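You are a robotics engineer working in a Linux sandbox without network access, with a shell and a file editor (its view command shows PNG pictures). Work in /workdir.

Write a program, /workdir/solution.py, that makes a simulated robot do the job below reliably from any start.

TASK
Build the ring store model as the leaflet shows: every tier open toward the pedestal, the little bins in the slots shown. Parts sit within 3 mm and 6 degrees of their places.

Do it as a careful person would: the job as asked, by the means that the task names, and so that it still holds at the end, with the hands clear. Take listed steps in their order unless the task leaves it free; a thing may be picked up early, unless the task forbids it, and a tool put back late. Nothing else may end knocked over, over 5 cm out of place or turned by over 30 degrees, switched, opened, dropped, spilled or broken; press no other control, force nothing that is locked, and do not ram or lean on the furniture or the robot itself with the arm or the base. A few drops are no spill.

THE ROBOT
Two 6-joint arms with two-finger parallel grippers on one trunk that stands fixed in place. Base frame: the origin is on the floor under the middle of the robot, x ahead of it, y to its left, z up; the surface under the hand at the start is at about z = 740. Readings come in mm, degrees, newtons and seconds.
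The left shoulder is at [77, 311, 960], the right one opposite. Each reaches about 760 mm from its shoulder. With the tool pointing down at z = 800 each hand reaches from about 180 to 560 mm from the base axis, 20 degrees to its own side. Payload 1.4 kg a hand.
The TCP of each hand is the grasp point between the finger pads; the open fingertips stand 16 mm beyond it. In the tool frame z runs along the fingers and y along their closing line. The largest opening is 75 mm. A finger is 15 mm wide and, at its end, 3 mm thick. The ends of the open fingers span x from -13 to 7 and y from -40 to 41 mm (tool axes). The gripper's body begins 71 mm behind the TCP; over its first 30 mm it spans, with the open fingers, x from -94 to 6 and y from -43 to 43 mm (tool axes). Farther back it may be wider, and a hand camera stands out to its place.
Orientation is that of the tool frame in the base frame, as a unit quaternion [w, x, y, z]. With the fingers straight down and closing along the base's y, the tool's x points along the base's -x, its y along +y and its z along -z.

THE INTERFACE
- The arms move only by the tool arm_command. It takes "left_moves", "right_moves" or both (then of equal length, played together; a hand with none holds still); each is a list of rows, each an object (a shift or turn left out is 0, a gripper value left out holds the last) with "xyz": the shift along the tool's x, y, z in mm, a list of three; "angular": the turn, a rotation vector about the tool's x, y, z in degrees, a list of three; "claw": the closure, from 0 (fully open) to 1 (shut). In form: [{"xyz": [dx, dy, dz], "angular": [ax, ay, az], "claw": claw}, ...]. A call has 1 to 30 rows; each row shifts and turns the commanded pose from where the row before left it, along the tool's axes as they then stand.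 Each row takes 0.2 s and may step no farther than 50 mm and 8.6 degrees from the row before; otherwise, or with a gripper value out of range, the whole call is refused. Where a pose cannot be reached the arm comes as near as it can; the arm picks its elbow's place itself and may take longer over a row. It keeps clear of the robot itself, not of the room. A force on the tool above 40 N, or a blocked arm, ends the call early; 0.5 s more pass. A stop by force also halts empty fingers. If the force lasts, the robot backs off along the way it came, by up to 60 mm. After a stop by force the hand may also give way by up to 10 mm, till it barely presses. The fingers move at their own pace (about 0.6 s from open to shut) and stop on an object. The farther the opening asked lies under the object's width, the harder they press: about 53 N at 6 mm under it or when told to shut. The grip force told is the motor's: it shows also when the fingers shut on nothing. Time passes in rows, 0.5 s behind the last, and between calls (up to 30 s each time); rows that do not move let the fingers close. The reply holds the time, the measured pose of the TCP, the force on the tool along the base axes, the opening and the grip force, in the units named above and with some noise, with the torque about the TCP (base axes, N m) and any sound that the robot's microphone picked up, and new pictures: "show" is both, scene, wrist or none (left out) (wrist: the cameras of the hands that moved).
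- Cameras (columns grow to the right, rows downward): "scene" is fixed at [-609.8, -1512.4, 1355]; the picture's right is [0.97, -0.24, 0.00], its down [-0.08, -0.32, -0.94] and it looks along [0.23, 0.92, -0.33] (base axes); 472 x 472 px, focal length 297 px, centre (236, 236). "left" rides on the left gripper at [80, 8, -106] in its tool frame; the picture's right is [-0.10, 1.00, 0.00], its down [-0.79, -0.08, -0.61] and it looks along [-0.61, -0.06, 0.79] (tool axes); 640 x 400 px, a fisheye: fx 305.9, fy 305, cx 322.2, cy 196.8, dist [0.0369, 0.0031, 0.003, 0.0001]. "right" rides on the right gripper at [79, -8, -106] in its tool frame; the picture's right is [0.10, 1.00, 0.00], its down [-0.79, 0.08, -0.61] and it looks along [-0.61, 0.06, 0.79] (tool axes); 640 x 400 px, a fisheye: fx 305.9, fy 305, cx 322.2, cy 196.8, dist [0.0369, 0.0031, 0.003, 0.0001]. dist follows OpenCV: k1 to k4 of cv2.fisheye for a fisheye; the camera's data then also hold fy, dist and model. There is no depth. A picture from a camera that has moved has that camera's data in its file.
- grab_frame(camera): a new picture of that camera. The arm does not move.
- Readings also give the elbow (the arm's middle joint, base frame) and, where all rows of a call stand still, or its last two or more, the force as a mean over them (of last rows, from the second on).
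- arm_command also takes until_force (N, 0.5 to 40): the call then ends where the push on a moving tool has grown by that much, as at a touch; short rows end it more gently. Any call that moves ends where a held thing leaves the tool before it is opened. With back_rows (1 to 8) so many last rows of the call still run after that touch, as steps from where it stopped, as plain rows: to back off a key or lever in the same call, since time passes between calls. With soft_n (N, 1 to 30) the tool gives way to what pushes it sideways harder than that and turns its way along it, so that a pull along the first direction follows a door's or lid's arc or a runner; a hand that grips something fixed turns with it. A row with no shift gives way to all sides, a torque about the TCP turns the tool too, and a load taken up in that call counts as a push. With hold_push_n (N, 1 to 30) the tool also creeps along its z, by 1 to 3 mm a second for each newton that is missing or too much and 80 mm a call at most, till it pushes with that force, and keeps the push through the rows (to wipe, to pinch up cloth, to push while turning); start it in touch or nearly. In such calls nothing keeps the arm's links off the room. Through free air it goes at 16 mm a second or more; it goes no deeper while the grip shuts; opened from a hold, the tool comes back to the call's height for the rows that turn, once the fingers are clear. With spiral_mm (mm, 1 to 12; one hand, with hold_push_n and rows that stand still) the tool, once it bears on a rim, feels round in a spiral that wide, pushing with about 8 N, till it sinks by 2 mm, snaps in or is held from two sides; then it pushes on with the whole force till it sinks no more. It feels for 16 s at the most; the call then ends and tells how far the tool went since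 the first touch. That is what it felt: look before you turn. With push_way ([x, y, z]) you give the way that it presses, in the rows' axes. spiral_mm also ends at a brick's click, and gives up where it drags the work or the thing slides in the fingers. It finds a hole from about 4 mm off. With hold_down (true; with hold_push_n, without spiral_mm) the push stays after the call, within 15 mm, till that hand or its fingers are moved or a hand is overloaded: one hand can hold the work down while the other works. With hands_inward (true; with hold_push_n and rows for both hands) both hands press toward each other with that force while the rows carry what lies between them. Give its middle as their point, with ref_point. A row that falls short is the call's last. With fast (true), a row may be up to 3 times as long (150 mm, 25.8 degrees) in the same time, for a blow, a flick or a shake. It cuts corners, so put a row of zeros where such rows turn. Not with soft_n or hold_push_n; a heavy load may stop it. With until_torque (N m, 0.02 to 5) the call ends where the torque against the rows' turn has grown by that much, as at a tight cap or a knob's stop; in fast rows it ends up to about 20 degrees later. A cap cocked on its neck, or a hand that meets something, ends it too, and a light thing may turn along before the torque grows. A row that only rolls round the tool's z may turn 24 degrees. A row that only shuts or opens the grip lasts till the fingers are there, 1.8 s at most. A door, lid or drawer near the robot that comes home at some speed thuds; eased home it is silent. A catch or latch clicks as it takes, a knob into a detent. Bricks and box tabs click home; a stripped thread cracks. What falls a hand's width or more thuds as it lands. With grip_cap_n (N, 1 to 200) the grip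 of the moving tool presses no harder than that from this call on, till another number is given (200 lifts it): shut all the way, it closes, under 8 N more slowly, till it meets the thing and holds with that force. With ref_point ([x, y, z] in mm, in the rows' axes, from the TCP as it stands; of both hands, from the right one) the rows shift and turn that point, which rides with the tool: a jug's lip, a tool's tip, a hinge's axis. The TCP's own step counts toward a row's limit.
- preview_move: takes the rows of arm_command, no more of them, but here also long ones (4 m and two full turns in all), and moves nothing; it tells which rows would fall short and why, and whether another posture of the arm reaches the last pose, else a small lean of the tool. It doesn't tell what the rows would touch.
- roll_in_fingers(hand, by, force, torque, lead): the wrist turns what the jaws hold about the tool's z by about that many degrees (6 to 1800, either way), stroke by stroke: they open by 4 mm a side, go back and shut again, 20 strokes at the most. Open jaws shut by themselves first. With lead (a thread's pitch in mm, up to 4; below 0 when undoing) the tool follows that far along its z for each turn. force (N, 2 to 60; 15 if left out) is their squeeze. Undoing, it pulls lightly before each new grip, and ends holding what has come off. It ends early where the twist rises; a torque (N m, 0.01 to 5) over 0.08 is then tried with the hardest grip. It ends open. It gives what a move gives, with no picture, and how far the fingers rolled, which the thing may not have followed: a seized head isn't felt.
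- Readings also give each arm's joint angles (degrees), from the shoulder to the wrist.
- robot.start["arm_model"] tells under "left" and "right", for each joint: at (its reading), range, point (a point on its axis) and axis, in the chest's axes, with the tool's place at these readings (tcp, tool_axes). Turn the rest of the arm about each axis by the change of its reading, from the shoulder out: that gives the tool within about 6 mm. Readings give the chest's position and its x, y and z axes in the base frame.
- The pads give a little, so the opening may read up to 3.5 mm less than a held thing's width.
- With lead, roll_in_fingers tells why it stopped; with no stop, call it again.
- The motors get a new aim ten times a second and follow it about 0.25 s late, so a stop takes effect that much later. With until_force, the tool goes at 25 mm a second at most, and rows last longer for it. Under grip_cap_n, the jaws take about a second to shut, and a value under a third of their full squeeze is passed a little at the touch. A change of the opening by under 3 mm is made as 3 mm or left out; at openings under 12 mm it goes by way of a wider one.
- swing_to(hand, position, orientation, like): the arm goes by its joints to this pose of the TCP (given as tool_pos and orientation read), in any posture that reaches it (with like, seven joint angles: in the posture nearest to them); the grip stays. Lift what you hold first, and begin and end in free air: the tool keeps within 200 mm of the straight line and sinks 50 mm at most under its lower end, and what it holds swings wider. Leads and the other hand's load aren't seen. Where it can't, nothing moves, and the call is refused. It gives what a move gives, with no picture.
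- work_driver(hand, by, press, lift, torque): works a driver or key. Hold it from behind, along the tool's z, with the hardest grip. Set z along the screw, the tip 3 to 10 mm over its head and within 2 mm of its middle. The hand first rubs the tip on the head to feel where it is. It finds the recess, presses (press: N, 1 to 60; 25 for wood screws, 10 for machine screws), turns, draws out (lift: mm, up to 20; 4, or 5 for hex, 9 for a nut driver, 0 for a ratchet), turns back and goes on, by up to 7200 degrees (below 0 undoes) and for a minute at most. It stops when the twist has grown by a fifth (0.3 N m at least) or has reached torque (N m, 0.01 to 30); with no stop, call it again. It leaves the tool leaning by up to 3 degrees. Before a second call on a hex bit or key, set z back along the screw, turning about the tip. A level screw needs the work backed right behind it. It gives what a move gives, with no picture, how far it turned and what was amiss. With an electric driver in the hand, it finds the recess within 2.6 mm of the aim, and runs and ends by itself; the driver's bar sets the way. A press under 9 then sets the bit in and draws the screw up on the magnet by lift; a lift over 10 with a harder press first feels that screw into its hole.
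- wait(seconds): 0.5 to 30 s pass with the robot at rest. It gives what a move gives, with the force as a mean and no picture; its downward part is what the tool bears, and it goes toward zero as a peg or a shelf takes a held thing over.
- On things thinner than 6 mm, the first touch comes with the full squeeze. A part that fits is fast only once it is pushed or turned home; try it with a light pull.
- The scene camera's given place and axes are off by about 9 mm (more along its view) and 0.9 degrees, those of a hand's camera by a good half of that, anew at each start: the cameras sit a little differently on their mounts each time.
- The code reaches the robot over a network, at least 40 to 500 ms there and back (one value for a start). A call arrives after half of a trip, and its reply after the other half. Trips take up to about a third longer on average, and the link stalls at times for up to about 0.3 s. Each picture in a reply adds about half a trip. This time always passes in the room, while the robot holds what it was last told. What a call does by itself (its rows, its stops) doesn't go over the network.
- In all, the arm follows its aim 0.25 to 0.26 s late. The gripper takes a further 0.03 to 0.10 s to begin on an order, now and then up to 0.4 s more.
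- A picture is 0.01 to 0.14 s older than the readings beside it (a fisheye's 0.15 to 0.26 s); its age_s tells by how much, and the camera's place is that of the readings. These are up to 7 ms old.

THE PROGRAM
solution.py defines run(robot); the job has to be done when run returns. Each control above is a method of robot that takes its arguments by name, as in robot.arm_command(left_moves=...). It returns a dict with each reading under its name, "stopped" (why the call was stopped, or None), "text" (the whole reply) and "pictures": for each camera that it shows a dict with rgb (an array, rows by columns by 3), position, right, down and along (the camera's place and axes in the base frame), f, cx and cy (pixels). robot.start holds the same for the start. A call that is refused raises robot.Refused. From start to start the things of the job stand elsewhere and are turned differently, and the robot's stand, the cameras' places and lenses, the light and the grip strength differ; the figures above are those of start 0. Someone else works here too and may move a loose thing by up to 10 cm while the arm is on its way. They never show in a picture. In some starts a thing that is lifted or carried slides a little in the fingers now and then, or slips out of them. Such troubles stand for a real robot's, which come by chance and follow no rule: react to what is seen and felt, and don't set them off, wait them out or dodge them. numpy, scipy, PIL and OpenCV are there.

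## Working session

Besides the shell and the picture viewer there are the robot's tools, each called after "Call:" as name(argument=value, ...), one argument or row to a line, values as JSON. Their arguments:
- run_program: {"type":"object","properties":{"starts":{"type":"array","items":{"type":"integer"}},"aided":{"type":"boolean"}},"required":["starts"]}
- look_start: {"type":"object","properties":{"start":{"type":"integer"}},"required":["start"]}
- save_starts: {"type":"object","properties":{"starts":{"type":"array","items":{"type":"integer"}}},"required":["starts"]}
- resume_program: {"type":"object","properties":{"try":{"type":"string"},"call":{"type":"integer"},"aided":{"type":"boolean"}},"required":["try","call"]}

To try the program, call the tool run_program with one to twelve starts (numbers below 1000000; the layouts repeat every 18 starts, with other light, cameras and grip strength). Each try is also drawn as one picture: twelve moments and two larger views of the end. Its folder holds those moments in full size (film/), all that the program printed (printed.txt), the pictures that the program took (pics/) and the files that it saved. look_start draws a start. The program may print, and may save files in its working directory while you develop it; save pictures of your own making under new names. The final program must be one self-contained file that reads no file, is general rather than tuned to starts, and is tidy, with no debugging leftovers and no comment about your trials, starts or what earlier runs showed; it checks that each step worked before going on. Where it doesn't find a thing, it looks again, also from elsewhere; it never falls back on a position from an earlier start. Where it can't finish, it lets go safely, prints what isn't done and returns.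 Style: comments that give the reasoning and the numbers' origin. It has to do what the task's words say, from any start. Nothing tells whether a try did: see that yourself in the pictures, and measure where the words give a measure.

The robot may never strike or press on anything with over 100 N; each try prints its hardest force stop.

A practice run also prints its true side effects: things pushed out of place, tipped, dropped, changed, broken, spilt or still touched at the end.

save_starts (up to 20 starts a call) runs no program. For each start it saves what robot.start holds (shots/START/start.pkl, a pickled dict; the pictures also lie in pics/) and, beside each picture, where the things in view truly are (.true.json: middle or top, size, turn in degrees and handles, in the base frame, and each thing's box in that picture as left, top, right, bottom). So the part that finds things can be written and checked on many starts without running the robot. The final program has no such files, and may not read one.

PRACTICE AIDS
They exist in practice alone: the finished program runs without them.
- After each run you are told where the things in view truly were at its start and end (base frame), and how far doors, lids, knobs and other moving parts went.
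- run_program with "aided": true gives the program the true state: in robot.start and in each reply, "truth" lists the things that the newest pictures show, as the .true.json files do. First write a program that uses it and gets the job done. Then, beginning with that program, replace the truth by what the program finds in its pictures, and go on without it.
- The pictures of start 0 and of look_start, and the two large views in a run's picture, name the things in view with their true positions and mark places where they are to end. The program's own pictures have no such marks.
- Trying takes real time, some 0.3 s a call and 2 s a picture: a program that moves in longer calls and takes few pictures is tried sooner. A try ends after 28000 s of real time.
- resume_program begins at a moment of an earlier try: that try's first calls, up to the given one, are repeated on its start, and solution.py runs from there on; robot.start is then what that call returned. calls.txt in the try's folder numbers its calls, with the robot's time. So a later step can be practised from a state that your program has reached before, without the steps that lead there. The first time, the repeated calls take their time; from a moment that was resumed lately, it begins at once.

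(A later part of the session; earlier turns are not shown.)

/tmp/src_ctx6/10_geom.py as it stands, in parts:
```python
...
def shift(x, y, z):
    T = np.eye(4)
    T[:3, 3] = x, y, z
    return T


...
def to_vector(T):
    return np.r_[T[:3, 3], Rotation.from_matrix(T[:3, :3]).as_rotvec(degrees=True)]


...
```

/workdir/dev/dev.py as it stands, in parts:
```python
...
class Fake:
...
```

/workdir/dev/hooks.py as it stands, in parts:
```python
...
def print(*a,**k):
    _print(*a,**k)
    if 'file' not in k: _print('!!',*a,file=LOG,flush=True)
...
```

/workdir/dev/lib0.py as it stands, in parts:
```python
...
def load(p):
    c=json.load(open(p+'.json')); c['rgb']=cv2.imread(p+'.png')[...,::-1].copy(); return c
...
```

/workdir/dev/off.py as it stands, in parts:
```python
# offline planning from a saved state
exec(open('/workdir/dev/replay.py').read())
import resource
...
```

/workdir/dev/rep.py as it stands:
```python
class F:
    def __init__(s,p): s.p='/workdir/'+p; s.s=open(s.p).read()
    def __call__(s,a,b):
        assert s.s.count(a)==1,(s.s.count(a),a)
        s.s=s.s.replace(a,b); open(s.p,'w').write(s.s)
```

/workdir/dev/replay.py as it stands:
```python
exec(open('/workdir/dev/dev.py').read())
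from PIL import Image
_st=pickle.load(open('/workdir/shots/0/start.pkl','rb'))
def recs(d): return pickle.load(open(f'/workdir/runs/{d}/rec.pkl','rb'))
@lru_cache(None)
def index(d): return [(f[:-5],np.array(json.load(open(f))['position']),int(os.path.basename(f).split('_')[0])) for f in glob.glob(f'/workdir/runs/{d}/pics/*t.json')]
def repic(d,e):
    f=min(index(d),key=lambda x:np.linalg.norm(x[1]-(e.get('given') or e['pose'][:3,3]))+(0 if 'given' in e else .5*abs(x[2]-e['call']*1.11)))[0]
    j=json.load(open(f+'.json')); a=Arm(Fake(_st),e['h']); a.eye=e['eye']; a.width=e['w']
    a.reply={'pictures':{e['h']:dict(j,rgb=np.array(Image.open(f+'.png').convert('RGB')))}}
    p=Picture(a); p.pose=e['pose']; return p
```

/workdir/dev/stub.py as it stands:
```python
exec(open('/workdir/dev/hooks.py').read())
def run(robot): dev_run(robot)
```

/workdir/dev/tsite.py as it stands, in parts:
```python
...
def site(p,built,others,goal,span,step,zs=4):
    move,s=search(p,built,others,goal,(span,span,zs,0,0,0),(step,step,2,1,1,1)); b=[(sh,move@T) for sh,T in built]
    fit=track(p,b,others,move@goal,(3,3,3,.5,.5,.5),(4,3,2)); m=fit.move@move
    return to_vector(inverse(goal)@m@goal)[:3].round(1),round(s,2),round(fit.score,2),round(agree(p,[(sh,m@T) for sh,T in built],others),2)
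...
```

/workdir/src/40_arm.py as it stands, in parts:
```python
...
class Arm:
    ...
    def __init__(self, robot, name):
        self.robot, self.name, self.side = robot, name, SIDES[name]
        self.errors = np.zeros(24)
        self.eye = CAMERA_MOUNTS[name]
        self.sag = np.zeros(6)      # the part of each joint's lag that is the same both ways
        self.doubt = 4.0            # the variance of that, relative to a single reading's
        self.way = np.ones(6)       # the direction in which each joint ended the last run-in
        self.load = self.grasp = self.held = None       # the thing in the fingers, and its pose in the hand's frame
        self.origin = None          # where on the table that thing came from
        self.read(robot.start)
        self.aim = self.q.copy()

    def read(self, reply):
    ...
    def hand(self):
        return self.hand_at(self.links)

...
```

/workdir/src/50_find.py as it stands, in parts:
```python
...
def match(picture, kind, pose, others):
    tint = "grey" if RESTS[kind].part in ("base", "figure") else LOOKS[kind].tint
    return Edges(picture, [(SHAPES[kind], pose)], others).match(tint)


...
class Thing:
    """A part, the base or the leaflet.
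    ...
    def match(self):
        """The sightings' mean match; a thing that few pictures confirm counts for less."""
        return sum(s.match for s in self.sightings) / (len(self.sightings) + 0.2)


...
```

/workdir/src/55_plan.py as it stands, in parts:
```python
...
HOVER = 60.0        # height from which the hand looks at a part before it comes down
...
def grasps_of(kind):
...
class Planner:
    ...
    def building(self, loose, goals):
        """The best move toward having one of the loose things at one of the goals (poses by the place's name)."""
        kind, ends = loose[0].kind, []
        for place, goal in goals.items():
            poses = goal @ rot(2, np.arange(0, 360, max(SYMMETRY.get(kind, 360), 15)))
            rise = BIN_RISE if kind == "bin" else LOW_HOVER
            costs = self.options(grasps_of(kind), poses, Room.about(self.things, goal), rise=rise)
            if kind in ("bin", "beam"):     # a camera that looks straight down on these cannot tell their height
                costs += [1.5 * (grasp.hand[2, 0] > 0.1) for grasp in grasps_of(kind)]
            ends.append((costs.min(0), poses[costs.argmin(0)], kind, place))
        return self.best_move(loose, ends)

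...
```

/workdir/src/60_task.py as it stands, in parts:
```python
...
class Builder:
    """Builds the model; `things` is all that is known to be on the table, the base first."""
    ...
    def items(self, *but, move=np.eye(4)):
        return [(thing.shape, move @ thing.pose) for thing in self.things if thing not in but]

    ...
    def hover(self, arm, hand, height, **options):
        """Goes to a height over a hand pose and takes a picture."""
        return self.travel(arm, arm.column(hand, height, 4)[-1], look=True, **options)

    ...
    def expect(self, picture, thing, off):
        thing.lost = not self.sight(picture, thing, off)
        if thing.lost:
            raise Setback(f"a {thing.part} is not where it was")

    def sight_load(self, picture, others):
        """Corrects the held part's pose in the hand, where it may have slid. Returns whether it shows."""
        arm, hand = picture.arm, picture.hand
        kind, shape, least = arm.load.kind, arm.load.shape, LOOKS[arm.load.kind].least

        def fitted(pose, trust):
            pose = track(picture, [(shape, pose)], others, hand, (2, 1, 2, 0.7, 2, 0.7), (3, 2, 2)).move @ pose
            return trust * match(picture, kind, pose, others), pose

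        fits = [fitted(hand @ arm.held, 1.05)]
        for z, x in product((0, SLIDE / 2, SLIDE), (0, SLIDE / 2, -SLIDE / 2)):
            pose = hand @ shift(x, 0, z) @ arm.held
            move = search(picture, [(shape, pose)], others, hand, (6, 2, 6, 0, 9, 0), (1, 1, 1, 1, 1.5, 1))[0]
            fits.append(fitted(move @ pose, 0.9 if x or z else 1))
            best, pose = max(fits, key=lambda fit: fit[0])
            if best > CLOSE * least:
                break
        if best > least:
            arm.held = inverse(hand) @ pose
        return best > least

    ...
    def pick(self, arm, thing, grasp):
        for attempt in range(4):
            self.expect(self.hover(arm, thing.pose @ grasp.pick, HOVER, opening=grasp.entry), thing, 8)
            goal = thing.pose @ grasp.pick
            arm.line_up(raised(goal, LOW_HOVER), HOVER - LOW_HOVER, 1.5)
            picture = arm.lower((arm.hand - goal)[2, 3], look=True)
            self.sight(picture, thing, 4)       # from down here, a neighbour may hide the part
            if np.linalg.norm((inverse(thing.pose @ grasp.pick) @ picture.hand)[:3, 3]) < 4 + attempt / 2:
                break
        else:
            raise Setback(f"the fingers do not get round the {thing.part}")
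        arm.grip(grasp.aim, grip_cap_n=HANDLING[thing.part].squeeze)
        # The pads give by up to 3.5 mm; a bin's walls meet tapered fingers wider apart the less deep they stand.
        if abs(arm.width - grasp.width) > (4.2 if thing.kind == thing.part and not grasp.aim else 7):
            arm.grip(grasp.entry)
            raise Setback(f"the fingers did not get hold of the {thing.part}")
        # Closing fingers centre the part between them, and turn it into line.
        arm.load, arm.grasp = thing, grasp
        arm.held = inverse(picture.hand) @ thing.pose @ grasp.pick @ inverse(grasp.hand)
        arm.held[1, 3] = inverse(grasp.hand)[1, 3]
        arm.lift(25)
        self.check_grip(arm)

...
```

```bash
cd /workdir; cat > /tmp/e1.py <<'EOF'
exec(open('/workdir/dev/rep.py').read())
rep=F('src/60_task.py')
rep('''        fits = [fitted(hand @ arm.held, 1.05)]
''','''        # Fit upon fit can creep along the line of sight, so the earlier ones compete as the start.
        arm.holds.append(arm.held)
        start = max(arm.holds[::1 + len(arm.holds) // 6] + [arm.held],
                    key=lambda held: match(picture, kind, hand @ held, others))
        fits = [fitted(hand @ start, 1.05)]
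''')
rep('''            pose = hand @ shift(x, 0, z) @ arm.held
''','''            pose = hand @ shift(x, 0, z) @ start
''')
rep('''        arm.load, arm.grasp = thing, grasp
''','''        arm.load, arm.grasp, arm.holds = thing, grasp, []
''')
rep=F('src/40_arm.py')
rep('''        self.origin = None          # where on the table that thing came from
''','''        self.holds = []             # that pose as it has been seen so far
        self.origin = None          # where on the table that thing came from
''')
EOF
python /tmp/e1.py
cat > /tmp/t1.py <<'EOF'
exec(open('/workdir/dev/replay.py').read())
np.set_printoptions(suppress=True,precision=1,linewidth=170,floatmode='fixed')
d,c0,c1=sys.argv[1],int(sys.argv[2]),int(sys.argv[3])
R=[e for e in recs(d) if c0<=e['call']<=c1]
b=Builder(Fake(_st)); held=None; holds=[]
for e,n in zip(R,R[1:]):
    if e['tag']!='load': continue
    p=repic(d,e); b.things=[Thing(k,T) for k,T,pl in e['things']]; a=p.arm; a.load=b.things[e['i']]
    if held is None: held=first=e['old']
    a.held=held; a.holds=holds; site=n.get('site',np.eye(4))
    others=b.items(a.load,move=site); b.sight_load(p,others); held=a.held
    g=n.get('goal',np.eye(4))
    print(e['call'],'old',f"{match(p,a.load.kind,p.hand@e['held'],others):.2f}",to_vector(inverse(site@g)@p.hand@e['held']),'new',f"{match(p,a.load.kind,p.hand@held,others):.2f}",to_vector(inverse(site@g)@p.hand@held))
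EOF
python /tmp/t1.py 038_start40 330 470
```

```text
338 old 0.83 [ 3.0 -8.4 51.5  0.1  1.2  0.3] new 0.83 [ 3.0 -8.4 51.5  0.1  1.2  0.3]
341 old 0.84 [ 2.8  0.8 16.3  1.1 -0.8 -0.3] new 0.84 [ 2.8  0.8 16.3  1.1 -0.8 -0.3]
343 old 0.81 [ 0.8 -0.0 16.0  0.5 -0.9 -0.3] new 0.81 [ 0.8 -0.0 16.0  0.5 -0.9 -0.3]
346 old 0.77 [ 0.3  0.4 16.3  1.4 -0.7 -0.4] new 0.83 [-0.0  3.0 15.2  0.7 -0.6  0.7]
349 old 0.74 [ 0.5 -0.4 15.4  1.0 -0.5 -0.4] new 0.82 [ 0.7  3.7 13.6  0.0 -0.3  1.2]
355 old 0.75 [-0.0  2.7 13.3  0.3 -0.3  0.5] new 0.82 [-0.6  5.5 12.0 -0.7 -0.2  1.8]
359 old 0.73 [-0.9 -0.5 11.3  0.4 -0.2 -0.3] new 0.81 [0.3 3.6 9.8 0.4 0.0 1.1]
361 old 0.70 [-0.8 -0.4 18.6  1.0 -0.8 -0.3] new 0.82 [ 2.4  5.3 16.5  0.9 -0.5  1.4]
364 old 0.68 [ 0.1  0.5 15.3  1.1 -0.1 -0.2] new 0.81 [ 3.2  6.9 12.8 -0.2 -0.2  1.8]
365 old 0.64 [-1.4  0.1  9.8  1.9 -1.1  0.1] new 0.80 [ 2.8  8.0  7.0  0.5 -1.1  2.4]
366 old 0.65 [ 0.1  1.7 10.6  2.2 -1.5  0.2] new 0.82 [ 5.8 10.5  7.6  1.8 -1.3  2.4]
369 old 0.64 [ 1.6  2.4 13.9  0.3  0.1 -0.2] new 0.81 [ 6.5 10.3 10.9 -0.8  0.0  2.0]
372 old 0.66 [ 1.3  0.9 17.5  0.9 -0.9 -0.2] new 0.82 [ 5.9  9.0 14.4  0.3 -0.7  2.0]
373 old 0.62 [ 1.9  2.9 10.8  2.1 -1.1 -0.1] new 0.82 [ 9.7 13.9  6.9  1.2 -1.0  2.6]
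378 old 0.62 [ 1.9  2.5 13.5  0.6 -0.0 -0.3] new 0.82 [ 7.9 12.3  9.7 -0.9 -0.1  2.4]
380 old 0.63 [ 3.3  1.3 16.5  1.0 -1.0 -0.4] new 0.83 [ 7.6 11.0 12.9 -0.3 -0.8  2.7]
383 old 0.61 [ 2.3  0.0 16.5  0.5 -0.8 -0.5] new 0.82 [ 6.2 10.5 12.8 -0.5 -0.6  2.9]
386 old 0.63 [ 0.8  3.3 14.9  1.1 -0.4  0.9] new 0.82 [ 5.9 12.4 11.5 -0.2 -0.4  3.4]
390 old 0.63 [ 0.8 -0.0 16.0  0.5 -0.6 -0.3] new 0.82 [ 5.8  9.7 12.4 -0.8 -0.5  2.6]
393 old 0.69 [ 4.1  5.0 12.4  0.3 -0.3  1.0] new 0.81 [ 6.1 10.4 10.3 -0.6 -0.4  2.9]
395 old 0.68 [ 1.8  0.7 16.5  1.2 -0.5 -0.4] new 0.82 [ 3.6  7.2 13.9 -0.1 -0.5  2.1]
396 old 0.65 [ 2.3  2.2  9.9  1.4 -1.2 -0.5] new 0.80 [ 7.6 10.6  6.9  1.0 -1.0  1.8]
399 old 0.68 [ 3.0  4.4 12.5  0.7 -0.1  0.4] new 0.81 [ 5.2 10.4 10.3 -0.2 -0.1  2.5]
402 old 0.67 [-0.4 -0.8 11.7  0.9 -0.1 -0.4] new 0.80 [ 0.7  5.7  9.2 -0.5 -0.1  2.1]
404 old 0.65 [ 0.3  0.1 14.7  1.1 -0.2 -0.6] new 0.82 [ 2.0  8.0 11.6 -0.8 -0.2  2.5]
410 old 0.70 [ 1.7  4.5 12.4  0.2 -0.4  1.0] new 0.82 [ 2.4  9.3 10.2 -1.2 -0.4  3.1]
413 old 0.74 [-0.6  3.1 17.2  0.7 -0.6  0.9] new 0.82 [ 0.4  6.3 15.8 -0.1 -0.6  2.1]
416 old 0.70 [-0.8  0.1 14.9  0.9 -0.4 -0.4] new 0.80 [ 0.6  4.9 12.8 -0.3 -0.4  1.4]
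420 old 0.68 [ 0.5  0.4 17.0  1.2 -0.6 -0.5] new 0.81 [ 2.1  7.0 14.4 -0.1 -0.5  2.0]
422 old 0.66 [ 0.8  0.2 15.3  1.8 -0.3 -0.7] new 0.82 [ 1.7  7.7 12.1 -0.5 -0.4  2.5]
426 old 0.69 [ 0.6  2.9 13.6  0.0 -0.4  0.9] new 0.80 [ 1.5  8.2 11.2 -1.5 -0.4  3.1]
430 old 0.65 [-1.6  0.2 16.6  1.0 -0.7 -0.5] new 0.82 [ 1.4  7.5 13.7 -0.4 -0.6  2.0]
433 old 0.71 [ 3.9  4.0 12.9  1.1 -0.4  0.4] new 0.81 [ 2.7  8.6 10.7 -1.0 -0.4  2.7]
438 old 0.68 [-0.7  0.2 17.6  0.8 -0.6 -0.7] new 0.82 [-0.7  6.0 15.0 -1.2 -0.6  2.0]
442 old 0.68 [-0.2  3.1 16.1  0.8 -0.7  0.4] new 0.83 [ 1.1  8.5 13.6 -1.1 -0.7  2.7]
443 old 0.68 [-1.1  5.1  8.6  0.9 -1.1  1.2] new 0.81 [ 1.3 10.5  6.3 -0.4 -1.2  3.1]
449 old 0.69 [ 1.3  0.1 10.1 -0.1  0.2 -0.4] new 0.80 [ 3.0  5.7  7.7 -1.5  0.2  1.8]
450 old 0.66 [ 3.0  1.5  7.7  0.3 -0.1 -0.5] new 0.80 [ 4.4  8.0  5.2 -1.1 -0.1  2.0]
453 old 0.69 [ 0.2  2.2 17.0  0.6 -0.9  0.7] new 0.82 [ 3.3  8.5 14.5 -0.2 -0.7  2.6]
455 old 0.67 [ 0.9  0.9 16.6  0.5 -0.7 -0.3] new 0.81 [ 4.9  8.4 13.9 -0.0 -0.5  1.9]
457 old 0.67 [ 2.7  1.7 14.8  1.0 -0.4 -0.4] new 0.81 [ 5.0  8.8 12.2 -0.2 -0.4  2.0]
460 old 0.65 [ 0.2  1.4 16.9  0.9 -0.8 -0.5] new 0.83 [ 4.0  9.0 14.1  0.1 -0.7  1.9]
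462 old 0.63 [ 0.7  1.0 16.8  1.3 -0.5 -0.5] new 0.80 [ 4.9 11.0 13.2 -0.3 -0.4  2.7]
465 old 0.67 [ 5.0  4.4 13.9  1.0 -0.4  0.3] new 0.81 [ 5.5 10.9 11.3 -0.7 -0.4  3.1]
468 old 0.70 [ 0.5  3.8 12.5  0.2 -0.4  0.9] new 0.81 [ 1.8  8.7 10.4 -1.1 -0.4  2.8]
```

```bash
cd /workdir; python /tmp/t1.py 037_start45 357 404; python /tmp/t1.py 038_start38 400 444; python /tmp/t1.py 036_start27 365 477 | head -24
```

```text
365 old 0.81 [ 1.7  5.3 45.8  2.2 -0.9  0.5] new 0.81 [ 1.7  5.3 45.8  2.2 -0.9  0.5]
368 old 0.80 [-2.1 -0.9 15.2 -1.4  0.7  0.1] new 0.80 [-2.1 -0.9 15.2 -1.4  0.7  0.1]
370 old 0.80 [-1.7 -1.3 14.3 -1.1  1.0 -0.1] new 0.80 [-1.7 -1.3 14.3 -1.1  1.0 -0.1]
371 old 0.81 [-1.8  0.7  2.7 -0.5  0.1 -0.2] new 0.81 [-1.6  0.7  2.6 -0.4  0.0 -0.1]
372 old 0.81 [-1.8  0.8  2.9 -0.5  0.0 -0.1] new 0.81 [-1.8  0.8  2.8 -0.5  0.0 -0.1]
376 old 0.81 [-0.8 -0.3 13.4 -1.1  0.7  0.0] new 0.81 [-0.8 -0.3 13.3 -1.0  0.8 -0.0]
377 old 0.82 [-1.1  0.4  2.9 -0.4 -0.1  0.1] new 0.82 [-1.0  0.3  2.7 -0.3 -0.1  0.1]
378 old 0.81 [-1.3  0.2  2.9 -0.4 -0.3  0.1] new 0.81 [-1.3  0.2  2.8 -0.3 -0.0  0.1]
383 old 0.81 [-2.6 -1.6 12.8 -1.0  0.6  0.2] new 0.81 [-2.5 -1.6 12.7 -1.0  0.7  0.1]
384 old 0.81 [-1.2  0.4  2.9 -0.1 -0.1  0.1] new 0.81 [-1.1  0.4  2.9 -0.2 -0.1  0.0]
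385 old 0.81 [-1.3  0.3  2.9 -0.2 -0.1  0.0] new 0.81 [-1.4  0.3  2.9 -0.2  0.0 -0.0]
390 old 0.82 [-1.0 -2.4 14.7 -0.8  1.3 -0.0] new 0.82 [-0.9 -2.4 14.6 -0.8  1.4 -0.1]
391 old 0.82 [ 0.2 -1.8  7.5 -0.5  0.2 -0.0] new 0.82 [ 0.3 -1.8  7.4 -0.5  0.1 -0.0]
392 old 0.82 [ 0.1 -1.8  7.4 -0.5  0.0 -0.0] new 0.82 [ 0.1 -1.8  7.4 -0.5 -0.0 -0.0]
395 old 0.81 [-2.1  0.2 14.5 -1.1  0.6 -0.2] new 0.81 [-2.1  0.2 14.6 -1.1  0.6 -0.2]
399 old 0.81 [-1.5 -0.1 14.1 -0.9  0.6  0.0] new 0.81 [-1.6 -0.1 14.1 -0.9  0.6  0.0]
400 old 0.82 [-0.7  0.6  2.7 -0.2 -0.2  0.0] new 0.82 [-0.7  0.6  2.7 -0.2 -0.3  0.0]
401 old 0.81 [-0.9  0.5  2.5 -0.3 -0.3  0.0] new 0.81 [-0.8  0.5  2.6 -0.3 -0.3  0.0]
413 old 0.81 [-1.4  1.3 52.1  0.4 -0.2 -0.1] new 0.81 [-1.4  1.3 52.1  0.4 -0.2 -0.1]
416 old 0.77 [-2.1  0.0 15.0  0.2  1.5  0.0] new 0.77 [-2.1  0.0 15.0  0.2  1.5  0.0]
417 old 0.81 [ 1.4  0.2  1.9  0.2 -1.1 -0.3] new 0.81 [ 1.4  0.2  1.9  0.2 -1.1 -0.3]
418 old 0.81 [ 1.5  0.2  1.6 -0.0 -1.1 -0.2] new 0.81 [ 1.3  0.2  1.4  0.1 -1.0 -0.3]
422 old 0.77 [-1.0 -0.3 13.7 -0.3  1.6  0.1] new 0.76 [-1.1 -0.3 13.6 -0.1  1.8  0.1]
423 old 0.80 [ 1.8  0.1  4.3  0.2 -0.6 -0.2] new 0.80 [ 1.7  0.1  4.2  0.3 -0.5 -0.3]
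424 old 0.82 [ 1.2  0.2  1.7  0.0 -1.0 -0.2] new 0.81 [ 1.2  0.2  1.6  0.1 -1.0 -0.2]
428 old 0.77 [-1.8  0.5 13.5 -0.1  1.7  0.0] new 0.77 [-1.8  0.6 13.5 -0.1  1.7  0.0]
429 old 0.81 [ 1.5  0.4  1.9  0.1 -0.9 -0.2] new 0.81 [ 1.5  0.4  1.8  0.2 -0.8 -0.3]
430 old 0.81 [ 1.6  0.3  1.8  0.0 -1.0 -0.2] new 0.81 [ 1.6  0.3  1.7  0.1 -1.0 -0.2]
434 old 0.79 [-2.4 -1.1 12.7 -0.1  1.6  0.1] new 0.79 [-2.4 -1.1 12.7 -0.1  1.6  0.1]
435 old 0.81 [ 1.3 -0.0  1.9  0.2 -1.0 -0.2] new 0.81 [ 1.3 -0.0  1.9  0.2 -1.0 -0.2]
436 old 0.82 [ 1.1 -0.0  1.5  0.1 -1.0 -0.2] new 0.82 [ 1.1 -0.0  1.5  0.1 -1.0 -0.2]
439 old 0.80 [-1.8  0.3 14.5 -0.1  1.8 -0.1] new 0.80 [-1.8  0.3 14.5 -0.1  1.8 -0.1]
440 old 0.81 [ 1.4  0.2  2.1  0.2 -1.0 -0.3] new 0.81 [ 1.4  0.2  2.0  0.2 -1.0 -0.3]
441 old 0.82 [ 1.2  0.2  1.0 -0.1 -0.9 -0.2] new 0.82 [ 1.2  0.2  1.0 -0.1 -0.9 -0.2]
372 old 0.77 [ 1.3 -5.6 62.4 -1.4 -0.1  1.2] new 0.77 [ 1.3 -5.6 62.4 -1.4 -0.1  1.2]
376 old 0.76 [-2.0 -1.1 14.7 -1.3  1.0  0.1] new 0.76 [-2.0 -1.1 14.7 -1.3  1.0  0.1]
377 old 0.75 [-0.9  0.8  2.8 -0.6  0.4 -0.0] new 0.75 [-0.9  0.8  2.8 -0.6  0.4 -0.0]
378 old 0.75 [-1.0  0.8  3.2 -0.8  0.5 -0.0] new 0.74 [-0.9  0.7  2.7 -0.6  0.4  0.0]
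382 old 0.79 [-0.8 -0.5 12.5 -0.9  0.6  0.1] new 0.79 [-0.8 -0.5 12.2 -0.8  0.5  0.1]
383 old 0.75 [-1.1  0.2  2.9 -0.4  0.4  0.1] new 0.75 [-1.0  0.2  2.7 -0.3  0.3  0.0]
384 old 0.75 [-1.2  0.2  2.8 -0.4  0.5  0.0] new 0.75 [-1.1  0.2  2.3 -0.2  0.2  0.1]
387 old 0.78 [-1.7 -1.2 13.1 -1.0  0.5 -0.2] new 0.78 [-1.7 -1.3 13.0 -1.0  0.3 -0.2]
388 old 0.73 [-0.7  0.3  3.7 -0.2 -0.0 -0.2] new 0.73 [-1.0  0.3  3.5 -0.2  0.2 -0.2]
389 old 0.74 [-0.6  0.3  2.6 -0.2 -0.3 -0.1] new 0.73 [-0.7  0.3  2.5 -0.1 -0.3 -0.1]
393 old 0.79 [-0.7 -0.5 13.6 -1.2  0.6 -0.3] new 0.79 [-1.0 -0.5 13.4 -1.2  1.2 -0.3]
398 old 0.81 [-0.6 -1.6 14.7 -0.9  1.4 -0.2] new 0.81 [-0.9 -1.6 14.5 -0.9  1.8 -0.2]
399 old 0.75 [ 0.4  0.2  3.2 -0.1  0.2 -0.2] new 0.75 [ 0.5  0.2  3.2 -0.1  0.4 -0.2]
400 old 0.75 [ 0.4  0.1  3.0 -0.1 -0.1 -0.2] new 0.75 [ 0.2  0.1  2.8 -0.0  0.1 -0.2]
404 old 0.80 [-0.9  0.3 13.9 -0.7  0.4 -0.2] new 0.79 [-1.2  0.2 13.8 -0.7  0.8 -0.2]
405 old 0.75 [-0.8  0.4  3.2  0.1  0.3 -0.1] new 0.75 [-0.8  0.4  3.0  0.2  0.5 -0.1]
406 old 0.74 [-0.6  0.3  3.2  0.1  0.2 -0.1] new 0.74 [-0.6  0.4  3.1  0.2  0.3 -0.1]
409 old 0.80 [-1.6 -2.7 14.8 -1.2  0.3  0.0] new 0.80 [-1.7 -2.7 14.7 -1.1  0.4  0.0]
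410 old 0.74 [-0.4 -0.1  2.5 -0.0 -0.2 -0.0] new 0.73 [-0.5 -0.1  2.5  0.1  0.2 -0.1]
411 old 0.73 [-0.4  0.0  2.4 -0.1 -0.5  0.0] new 0.73 [-0.5  0.0  2.4 -0.0  0.1 -0.1]
414 old 0.78 [ 0.5 -0.2 12.3 -0.7  0.1  0.1] new 0.78 [ 0.4 -0.2 12.2 -0.5  0.7 -0.0]
415 old 0.75 [ 0.8  0.7  3.5  0.4 -0.4  0.0] new 0.76 [ 0.6  0.6  2.8  0.6  0.2 -0.0]
416 old 0.75 [ 0.5  0.6  3.3  0.4 -0.2 -0.0] new 0.75 [ 0.5  0.6  2.7  0.6 -0.0  0.0]
421 old 0.78 [-2.2 -0.9 14.8 -1.1  0.7 -0.1] new 0.78 [-2.4 -0.9 14.2 -1.0  0.8 -0.1]
```

```bash
cd /workdir; awk '/^== call 358/,/^== call 400/' runs/038_start38/log.txt | cut -c1-150; for d in runs/03[3-8]*; do [ -f $d/log.txt ] && awk '/^== call .* beam/{h=$0; f=1; n=0; next} /^== call/{f=0} f&&/sight/{n++; if(n<=2) s=s" |"$0} f&&/grip/&&s{print substr(h,index(h,"beam"),42), s; s=""; f=0}' $d/log.txt; done | sed 's/  */ /g' | cut -c1-170
```

```text
== call 358 real 574 beam [601. 236.  63.] Lw9y-180p-10 cost 3.2 -> [380.  80. 135.] 
  sight 0.83 moved [1.9 0.6 2.1 0.2]
  sight 0.83 moved [-1.3  0.6 -0.7 -0.2]
  sight 0.84 moved [ 0.5 -1.6  2.9  0.2]
  sight 0.82 moved [ 0.2  0.8 -2.5 -0.3]
  sight 0.84 moved [ 0.1 -0.7  1.3  0.3]
  sight 0.82 moved [-0.3  0.6 -1.2 -0.2]
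  sight 0.84 moved [ 1.7 -3.9  4.8  0.3]
  sight 0.84 moved [-1.4  1.5 -4.4 -0.3]
!! Setback: the fingers do not get round the beam.
== call 385 real 599 beam [604. 236.  63.] Lw9y-18p35 cost 3.5 -> [380.  80. -30.] 
  sight 0.89 moved [-1.6  1.1 -0.4 -0.1]
  sight 0.72 moved [-0.1  0.9 -1.7  0.1]
  grip 0 7.8 29.5
  grip 27 26.8 0.0
  sight 0.84 moved [1.  0.  2.  0.2]
== call 400 real 613 beam [380.  79. -30.] Rw9y-180p0 cost 0.1 -> beam 
beam [641. 272. -91.] Lw9y35p35 cost 2.2 - | sight 0.79 moved [ 0.6 1.3 1.5 -0.1] | sight 0.68 moved [ 0.8 -0.6 0.3 -0.1]
beam [601. 236. 63.] Lw9y-180p-10 cost 3. | sight 0.83 moved [-0.9 1.4 0.8 0.1] | sight 0.84 moved [-1.9 -0.6 0.2 -0.3]
beam [379. 82. 135.] Rw9y-180p10 cost 0.1 | sight 0.84 moved [-2. -0.5 -2. -0.2] | sight 0.84 moved [ 2.2 -0.5 0.9 0.1]
beam [545. 114. -89.] Lw9y35p40 cost 2.4 - | sight 0.74 moved [-2.7 -3.8 -2.7 -0.1] | sight 0.72 moved [-1.9 -2.1 1.2 0. ]
beam [600. 306. -95.] Lw9y-18p-10 cost 1.2 | sight 0.82 moved [ 2.8 1.2 -0. -0. ] | sight 0.88 moved [-1.3 0.5 1.8 -0.1]
beam [643. 430. -89.] Lw9y145p30 cost 1.9 | sight 0.83 moved [ 2.1 -0.3 1.3 -0.1] | sight 0.80 moved [ 1.6 -1.1 -0.5 -0.2]
beam [762. 263. 23.] Lw9y35p45S cost 8.0 | sight 0.75 moved [-4.3 -0.6 -1.8 -0. ] | sight 0.68 moved [-1.2 -0.8 0.7 -0. ]
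beam [ 561. 258. -105.] Lw9y-180p30 cost | sight 0.79 moved [ 5. 3.6 -0.2 0.1] | sight 0.68 moved [-0.2 -1.3 -0.4 0.2]
beam [589. 235. -94.] Lw9y35p30 cost 1.7 - | sight 0.75 moved [ 2.4 2. 1.6 -0.1] | sight 0.70 moved [-0.5 0.7 1.5 -0.2]
beam [544. 255. -95.] Lw9y35p20 cost 1.3 - | sight 0.78 moved [-1.1 -0.8 -0.8 0.1] | sight 0.80 moved [ 0.1 -0.9 0.6 -0.5]
beam [673. 307. 167.] Lw9y145p20 cost 3.6 | sight 0.72 moved [ 0.9 -1.8 -0.5 0.2] | sight 0.76 moved [ 0.9 -1.3 0.9 -0.1]
beam [560. 351. -75.] Lw9y0p10 cost 0.1 -> | sight 0.82 moved [-1.6 0.2 -0.3 0.2] | sight 0.82 moved [-0.2 0.5 -0.4 -0.5]
beam [600. 306. -95.] Lw9y162p30 cost 1.6 | sight 0.80 moved [ 2.5 -1.6 1.2 -0.2] | sight 0.78 moved [-0.2 0. -1.1 0.1]
beam [610. 322. -93.] Lw9y35p30 cost 2.1 - | sight 0.74 moved [-1.3 2.2 -0.3 -0. ] | sight 0.70 moved [-0.3 -1. 0.3 -0.1]
beam [599. 305. -95.] Lw9y-18p0 cost 1.6 - | sight 0.77 moved [-1.5 1.2 3.4 -0.1] | sight 0.81 moved [-0.4 0.1 0.3 -0. ]
beam [640. 273. -90.] Lw9y35p35 cost 2.2 - | sight 0.77 moved [-0. -2.5 -1.1 -0.4] | sight 0.71 moved [ 0.6 -1.3 0.2 -0.1]
beam [604. 236. 63.] Lw9y-18p35 cost 3.5 | sight 0.83 moved [1.9 0.6 2.1 0.2] | sight 0.83 moved [-1.3 0.6 -0.7 -0.2] | sight 0.89 moved [-1.6 1.1 -0.4 -0.1] | sight 0.72
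beam [380. 79. -30.] Rw9y-180p0 cost 0.1 | sight 0.80 moved [ 2.8 -1.2 0.4 -0.1] | sight 0.79 moved [-2.2 -0.3 -2. 0.3]
beam [595. 280. -90.] Lw9y35p20 cost 1.3 - | sight 0.77 moved [ 1.4 0.6 0.2 -0. ] | sight 0.79 moved [-1.5 0.2 -0.1 -0.1]
beam [545. 114. -89.] Lw9y35p40 cost 2.3 - | sight 0.75 moved [ 0.6 1.2 -1.8 0.1] | sight 0.77 moved [-0.2 -1. 0.9 -0.5]
beam [554. 108. -88.] Lw9y-180p0 cost 2.8 | sight 0.89 moved [ 1.1 -0.2 2.4 0.2] | sight 0.85 moved [-0.2 -1.7 -2.3 0. ]
beam [ 440. 81. -135.] Rw9y-180p25 cost | sight 0.83 moved [ 2.3 2.2 -1.3 0. ] | sight 0.81 moved [ 1.1 -2. -0.8 0.2]
beam [591. 286. -89.] Lw9y35p20 cost 1.3 - | sight 0.79 moved [-1.2 -1.3 -0.1 -0.1] | sight 0.78 moved [-1.2 -1.5 -0.3 -0.2]
```

```bash
cd /workdir; cat > /tmp/e2.py <<'EOF'
exec(open('/workdir/dev/rep.py').read())
rep=F('src/55_plan.py')
rep('''            if kind in ("bin", "beam"):     # a camera that looks straight down on these cannot tell their height
                costs += [1.5 * (grasp.hand[2, 0] > 0.1) for grasp in grasps_of(kind)]
''','''            # A camera that looks straight down on a bin or the beam cannot tell its height.
            least_pitch = {"bin": -7, "beam": 5}.get(kind, -90)
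            costs += [2.5 * (-grasp.hand[2, 0] < np.sin(least_pitch * RAD)) for grasp in grasps_of(kind)]
''')
rep=F('src/60_task.py')
rep('''        for attempt in range(4):
            self.expect(self.hover(arm, thing.pose @ grasp.pick, HOVER, opening=grasp.entry), thing, 8)
            goal = thing.pose @ grasp.pick
''','''        allowance = np.zeros(3)
        for attempt in range(4):
            self.expect(self.hover(arm, thing.pose @ grasp.pick, HOVER, opening=grasp.entry), thing, 8)
            goal = shift(*allowance) @ thing.pose @ grasp.pick
''')
rep('''            if np.linalg.norm((inverse(thing.pose @ grasp.pick) @ picture.hand)[:3, 3]) < 4 + attempt / 2:
                break
''','''            miss = (thing.pose @ grasp.pick - picture.hand)[:3, 3]
            if np.linalg.norm(miss) < 4 + attempt / 2:
                break
            allowance = (allowance + miss / 2).clip(-3, 3)      # part of a miss comes again the next time
''')
EOF
python /tmp/e2.py; cp dev/stub.py solution.py; python -c "
exec(open('/workdir/dev/dev.py').read()); print('ok')"
```

```text
ok
```

Call:
run_program(
  starts=[41,43,44,46,47,48],
)

```text
start 41: the program ran to its end; ended at 1419 s after 427 calls; force stops 0; side effects: none; picture: runs/039_start41/film.png
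truly, at the start (base frame, mm): model base middle [404.0, -174.0, 751.0], turned -89.0 degrees; rack tier middle [226.0, -79.0, 762.0], turned -83.0 degrees; rack tier middle [237.0, 39.0, 762.0], turned 128.0 degrees; rack tier middle [230.0, 217.0, 762.0], turned -102.0 degrees; model bin middle [234.0, -166.0, 755.0], turned -79.0 degrees; model bin middle [267.0, -397.0, 755.0], turned -17.0 degrees; rack tier middle [417.0, 42.0, 762.0], turned 84.0 degrees; rack tier middle [329.0, 70.0, 762.0], turned -84.0 degrees; rack tier middle [342.0, 175.0, 762.0], turned 115.0 degrees; model bin middle [277.0, -514.0, 755.0], turned -102.0 degrees; model bin middle [564.0, -554.0, 755.0], turned -134.0 degrees; rack tier middle [351.0, 276.0, 762.0], turned -128.0 degrees; rack tier middle [433.0, 169.0, 762.0], turned -75.0 degrees; rack tier middle [578.0, 296.0, 762.0], turned 21.0 degrees; model bin middle [393.0, -463.0, 755.0], turned 32.0 degrees; model bin middle [439.0, -357.0, 755.0], turned -75.0 degrees
truly, at the end (base frame, mm): model base middle [404.0, -174.0, 751.0], turned -89.0 degrees; rack tier middle [449.0, -254.0, 776.0], turned -124.0 degrees; rack tier middle [449.0, -254.0, 854.0], turned -124.0 degrees; rack tier middle [449.0, -254.0, 815.0], turned -124.0 degrees; model bin middle [442.0, -94.0, 850.0], turned -54.0 degrees; model bin middle [445.0, -252.0, 811.0], turned 56.0 degrees; rack tier middle [473.0, -172.0, 776.0], turned -89.0 degrees; rack tier middle [446.0, -92.0, 776.0], turned -54.0 degrees; rack tier middle [472.0, -172.0, 854.0], turned -89.0 degrees; model bin middle [447.0, -252.0, 850.0], turned -124.0 degrees; model bin middle [468.0, -173.0, 850.0], turned -89.0 degrees; rack tier middle [472.0, -172.0, 815.0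], turned -89.0 degrees; rack tier middle [445.0, -92.0, 815.0], turned -54.0 degrees; rack tier middle [445.0, -92.0, 854.0], turned -54.0 degrees; model bin middle [446.0, -252.0, 772.0], turned 56.0 degrees; model bin middle [444.0, -94.0, 772.0], turned -53.0 degrees
Setback: the right arm fell short: stopped in row 5 (right hand): the held thing left the tool; the commanded pose is now the measured one.
Setback: the tier has slipped out of the fingers.
calls 427 real 819 missing []

start 43: the program ran to its end; ended at 1481 s after 483 calls; force stops 0; side effects: none; picture: runs/039_start43/film.png
truly, at the start (base frame, mm): model base middle [395.0, -10.0, 751.0], turned -90.0 degrees; rack tier middle [224.0, 210.0, 762.0], turned -11.0 degrees; rack tier middle [326.0, 386.0, 762.0], turned -170.0 degrees; rack tier middle [225.0, 357.0, 762.0], turned -85.0 degrees; model bin middle [572.0, -305.0, 755.0], turned 162.0 degrees; model bin middle [294.0, -347.0, 755.0], turned 143.0 degrees; rack tier middle [324.0, 205.0, 762.0], turned -18.0 degrees; rack tier middle [229.0, 52.0, 762.0], turned -12.0 degrees; rack tier middle [314.0, 531.0, 762.0], turned -139.0 degrees; model bin middle [231.0, -49.0, 755.0], turned -64.0 degrees; model bin middle [377.0, -531.0, 755.0], turned -140.0 degrees; rack tier middle [438.0, 278.0, 762.0], turned 0.0 degrees; rack tier middle [511.0, 469.0, 762.0], turned -70.0 degrees; rack tier middle [419.0, 407.0, 762.0], turned 142.0 degrees; model bin middle [298.0, -425.0, 755.0], turned 88.0 degrees; model bin middle [221.0, -218.0, 755.0], turned -77.0 degrees
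truly, at the end (base frame, mm): model base middle [395.0, -10.0, 751.0], turned -90.0 degrees; rack tier middle [439.0, -91.0, 854.0], turned -125.0 degrees; rack tier middle [464.0, -10.0, 815.0], turned -90.0 degrees; rack tier middle [463.0, -10.0, 854.0], turned -90.0 degrees; model bin middle [460.0, -10.0, 811.0], turned 90.0 degrees; model bin middle [437.0, -89.0, 772.0], turned 54.0 degrees; rack tier middle [438.0, 71.0, 776.0], turned -55.0 degrees; rack tier middle [439.0, -91.0, 815.0], turned -125.0 degrees; rack tier middle [439.0, -91.0, 776.0], turned -125.0 degrees; model bin middle [460.0, -11.0, 850.0], turned 89.0 degrees; model bin middle [437.0, -89.0, 811.0], turned -125.0 degrees; rack tier middle [438.0, 71.0, 815.0], turned -55.0 degrees; rack tier middle [464.0, -10.0, 776.0], turned -90.0 degrees; rack tier middle [438.0, 71.0, 854.0], turned -55.0 degrees; model bin middle [434.0, -89.0, 850.0], turned 55.0 degrees; model bin middle [433.0, 68.0, 850.0], turned -54.0 degrees
Setback: a bin is not where it was.
calls 483 real 873 missing []

start 44: the program ran to its end; ended at 1296 s after 429 calls; force stops 0; side effects: none; picture: runs/039_start44/film.png
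truly, at the start (base frame, mm): model base middle [433.0, 30.0, 751.0], turned -89.0 degrees; rack tier middle [247.0, 243.0, 762.0], turned -87.0 degrees; rack tier middle [238.0, 57.0, 762.0], turned -95.0 degrees; rack tier middle [252.0, 473.0, 762.0], turned 95.0 degrees; model bin middle [444.0, -166.0, 755.0], turned -2.0 degrees; model bin middle [253.0, -192.0, 755.0], turned 1.0 degrees; rack tier middle [349.0, 226.0, 762.0], turned -161.0 degrees; rack tier middle [376.0, 337.0, 762.0], turned 36.0 degrees; rack tier middle [335.0, 435.0, 762.0], turned -105.0 degrees; model bin middle [289.0, -392.0, 755.0], turned 45.0 degrees; model bin middle [363.0, -236.0, 755.0], turned 107.0 degrees; rack tier middle [263.0, 347.0, 762.0], turned 83.0 degrees; rack tier middle [674.0, 263.0, 762.0], turned 71.0 degrees; rack tier middle [432.0, 480.0, 762.0], turned -38.0 degrees; model bin middle [232.0, -40.0, 755.0], turned -107.0 degrees; model bin middle [279.0, -483.0, 755.0], turned -166.0 degrees
truly, at the end (base frame, mm): model base middle [433.0, 30.0, 751.0], turned -89.0 degrees; rack tier middle [477.0, -51.0, 815.0], turned -124.0 degrees; rack tier middle [501.0, 31.0, 854.0], turned -89.0 degrees; rack tier middle [502.0, 31.0, 815.0], turned -89.0 degrees; model bin middle [475.0, -50.0, 772.0], turned -124.0 degrees; model bin middle [472.0, 108.0, 772.0], turned 126.0 degrees; rack tier middle [476.0, 111.0, 776.0], turned -54.0 degrees; rack tier middle [475.0, 111.0, 815.0], turned -54.0 degrees; rack tier middle [477.0, -51.0, 776.0], turned -124.0 degrees; model bin middle [498.0, 32.0, 850.0], turned 92.0 degrees; model bin middle [473.0, -49.0, 811.0], turned 55.0 degrees; rack tier middle [475.0, 111.0, 854.0], turned -54.0 degrees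; rack tier middle [477.0, -51.0, 854.0], turned -124.0 degrees; rack tier middle [502.0, 31.0, 776.0], turned -90.0 degrees; model bin middle [473.0, 109.0, 850.0], turned -54.0 degrees; model bin middle [499.0, 31.0, 811.0], turned -89.0 degrees
calls 429 real 767 missing []

start 46: the program ran to its end; ended at 1351 s after 450 calls; force stops 0; side effects: none; picture: runs/039_start46/film.png
truly, at the start (base frame, mm): model base middle [495.0, 10.0, 751.0], turned 175.0 degrees; rack tier middle [532.0, 324.0, 762.0], turned -15.0 degrees; rack tier middle [329.0, 381.0, 762.0], turned -157.0 degrees; rack tier middle [449.0, 425.0, 762.0], turned 12.0 degrees; model bin middle [398.0, -280.0, 755.0], turned 57.0 degrees; model bin middle [401.0, -476.0, 755.0], turned -78.0 degrees; rack tier middle [631.0, 220.0, 762.0], turned 144.0 degrees; rack tier middle [322.0, 531.0, 762.0], turned -79.0 degrees; rack tier middle [432.0, 535.0, 762.0], turned 179.0 degrees; model bin middle [322.0, -155.0, 755.0], turned 85.0 degrees; model bin middle [399.0, -383.0, 755.0], turned -133.0 degrees; rack tier middle [489.0, 206.0, 762.0], turned 160.0 degrees; rack tier middle [394.0, 272.0, 762.0], turned 158.0 degrees; rack tier middle [536.0, 409.0, 762.0], turned -91.0 degrees; model bin middle [607.0, -373.0, 755.0], turned -170.0 degrees; model bin middle [432.0, -179.0, 755.0], turned 57.0 degrees
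truly, at the end (base frame, mm): model base middle [495.0, 10.0, 751.0], turned 175.0 degrees; rack tier middle [410.0, -27.0, 854.0], turned 140.0 degrees; rack tier middle [410.0, -27.0, 815.0], turned 140.0 degrees; rack tier middle [489.0, -59.0, 776.0], turned 175.0 degrees; model bin middle [413.0, -23.0, 811.0], turned 139.0 degrees; model bin middle [489.0, -55.0, 811.0], turned -5.0 degrees; rack tier middle [489.0, -59.0, 854.0], turned 175.0 degrees; rack tier middle [410.0, -27.0, 776.0], turned 140.0 degrees; rack tier middle [571.0, -41.0, 854.0], turned -149.0 degrees; model bin middle [570.0, -38.0, 772.0], turned 29.0 degrees; model bin middle [412.0, -24.0, 850.0], turned -39.0 degrees; rack tier middle [571.0, -40.0, 815.0], turned -150.0 degrees; rack tier middle [488.0, -59.0, 815.0], turned 175.0 degrees; rack tier middle [571.0, -40.0, 776.0], turned -150.0 degrees; model bin middle [570.0, -38.0, 850.0], turned -150.0 degrees; model bin middle [413.0, -22.0, 772.0], turned 140.0 degrees
Setback: a bin is not where it was.
calls 450 real 816 missing []

start 47: the program ran to its end; ended at 1700 s after 554 calls; force stops 0; side effects: none; picture: runs/039_start47/film.png
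truly, at the start (base frame, mm): model base middle [485.0, -112.0, 751.0], turned 80.0 degrees; rack tier middle [406.0, 95.0, 762.0], turned -96.0 degrees; rack tier middle [374.0, 177.0, 762.0], turned -103.0 degrees; rack tier middle [398.0, 262.0, 762.0], turned -102.0 degrees; model bin middle [411.0, -318.0, 755.0], turned -88.0 degrees; model bin middle [474.0, -588.0, 755.0], turned 23.0 degrees; rack tier middle [487.0, 117.0, 762.0], turned -89.0 degrees; rack tier middle [549.0, 261.0, 762.0], turned 97.0 degrees; rack tier middle [610.0, 362.0, 762.0], turned 76.0 degrees; model bin middle [693.0, -270.0, 755.0], turned -37.0 degrees; model bin middle [493.0, -442.0, 755.0], turned 12.0 degrees; rack tier middle [648.0, 98.0, 762.0], turned -78.0 degrees; rack tier middle [565.0, 183.0, 762.0], turned 3.0 degrees; rack tier middle [450.0, 383.0, 762.0], turned 141.0 degrees; model bin middle [665.0, -118.0, 755.0], turned 150.0 degrees; model bin middle [691.0, -402.0, 755.0], turned 108.0 degrees
truly, at the end (base frame, mm): model base middle [485.0, -112.0, 751.0], turned 80.0 degrees; rack tier middle [428.0, -185.0, 776.0], turned 116.0 degrees; rack tier middle [428.0, -185.0, 815.0], turned 116.0 degrees; rack tier middle [417.0, -101.0, 854.0], turned 81.0 degrees; model bin middle [432.0, -184.0, 850.0], turned 115.0 degrees; rack tier middle [455.0, -25.0, 854.0], turned 46.0 degrees; rack tier middle [455.0, -25.0, 776.0], turned 46.0 degrees; rack tier middle [417.0, -101.0, 815.0], turned 81.0 degrees; model bin middle [458.0, -29.0, 850.0], turned -134.0 degrees; rack tier middle [428.0, -185.0, 854.0], turned 116.0 degrees; rack tier middle [455.0, -25.0, 815.0], turned 46.0 degrees; rack tier middle [417.0, -101.0, 776.0], turned 81.0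 degrees; model bin middle [434.0, -183.0, 772.0], turned -66.0 degrees; model bin middle [420.0, -103.0, 850.0], turned 81.0 degrees; model bin middle [421.0, -102.0, 811.0], turned 80.0 degrees; curved tie beam middle [416.0, -101.0, 880.0], turned 81.0 degrees
Setback: the right arm fell short: stopped in row 9 (right hand): the held thing left the tool; the commanded pose is now the measured one.
Setback: the tier has slipped out of the fingers.
calls 554 real 965 missing []

start 48: the program ran to its end; ended at 1744 s after 425 calls; force stops 0; side effects: none; picture: runs/039_start48/film.png
truly, at the start (base frame, mm): model base middle [471.0, -53.0, 751.0], turned -89.0 degrees; rack tier middle [277.0, 136.0, 762.0], turned -35.0 degrees; rack tier middle [280.0, 261.0, 762.0], turned -128.0 degrees; rack tier middle [277.0, 382.0, 762.0], turned -26.0 degrees; model bin middle [318.0, -350.0, 755.0], turned -1.0 degrees; model bin middle [531.0, -517.0, 755.0], turned 39.0 degrees; rack tier middle [392.0, 142.0, 762.0], turned -100.0 degrees; rack tier middle [392.0, 244.0, 762.0], turned -132.0 degrees; rack tier middle [427.0, 334.0, 762.0], turned -81.0 degrees; model bin middle [277.0, -255.0, 755.0], turned 74.0 degrees; model bin middle [421.0, -251.0, 755.0], turned 50.0 degrees; rack tier middle [479.0, 165.0, 762.0], turned -95.0 degrees; rack tier middle [370.0, 457.0, 762.0], turned 12.0 degrees; rack tier middle [735.0, 240.0, 762.0], turned -105.0 degrees; model bin middle [281.0, -15.0, 755.0], turned -93.0 degrees; model bin middle [446.0, -447.0, 755.0], turned -115.0 degrees
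truly, at the end (base frame, mm): model base middle [471.0, -53.0, 751.0], turned -89.0 degrees; rack tier middle [515.0, -133.0, 776.0], turned -124.0 degrees; rack tier middle [280.0, 261.0, 762.0], turned -128.0 degrees; rack tier middle [504.0, 298.0, 762.0], turned -167.0 degrees; model bin middle [318.0, -350.0, 755.0], turned -1.0 degrees; model bin middle [531.0, -517.0, 755.0], turned 39.0 degrees; rack tier middle [403.0, 136.0, 762.0], turned -78.0 degrees; rack tier middle [292.0, 56.0, 762.0], turned -175.0 degrees; rack tier middle [416.0, 325.0, 762.0], turned -166.0 degrees; model bin middle [277.0, -255.0, 755.0], turned 74.0 degrees; model bin middle [421.0, -251.0, 755.0], turned 50.0 degrees; rack tier middle [511.0, 209.0, 762.0], turned 174.0 degrees; rack tier middle [416.0, 237.0, 762.0], turned 179.0 degrees; rack tier middle [735.0, 240.0, 762.0], turned -105.0 degrees; model bin middle [281.0, -15.0, 755.0], turned -93.0 degrees; model bin middle [446.0, -447.0, 755.0], turned -115.0 degrees
Setback: the left arm fell short: a pose was out of reach.
Setback: the tier does not show in the fingers.
Setback: the tier does not show in the fingers.
Setback: the tier does not show in the fingers.
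Setback: the tier does not show in the fingers.
Setback: the tier does not show in the fingers.
Setback: the tier does not show in the fingers.
Setback: the fingers did not get hold of the tier.
Setback: the fingers did not get hold of the tier.
Setback: the left arm fell short: a pose was out of reach.
Setback: the tier does not show in the fingers.
Setback: the fingers did not get hold of the tier.
Setback: the fingers did not get hold of the tier.
Setback: the left arm fell short: a pose was out of reach.
Setback: the left arm fell short: a pose was out of reach.
Setback: the left arm fell short: a pose was out of reach.
Setback: the left arm fell short: a pose was out of reach.
Setback: the left arm fell short: a pose was out of reach.
Setback: the left arm fell short: a pose was out of reach.
Setback: the left arm fell short: a pose was out of reach.
Setback: the left arm fell short: a pose was out of reach.
Setback: the left arm fell short: a pose was out of reach.
Setback: the left arm fell short: a pose was out of reach.
Setback: the tier does not show in the fingers.
Setback: the fingers did not get hold of the tier.
Setback: the left arm fell short: a pose was out of reach.
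Setback: the left arm fell short: stopped in row 4 (left hand): the held thing left the tool; the commanded pose is now the measured one.
Setback: the tier has slipped out of the fingers.
Setback: the fingers did not get hold of the tier.
Setback: the left arm fell short: stopped in row 4 (left hand): the held thing left the tool; the commanded pose is now the measured one.
Setback: the tier has slipped out of the fingers.
Setback: the left arm fell short: a pose was out of reach.
Setback: the tier does not show in the fingers.
Setback: the fingers did not get hold of the tier.
Setback: the left arm fell short: a pose was out of reach.
Setback: the tier does not show in the fingers.
EXC Failed('a tier could not be set in')
calls 425 real 945 missing ['tier 1 of the left tower', 'tier 1 of the middle tower', 'bin 1 of the left tower']
```

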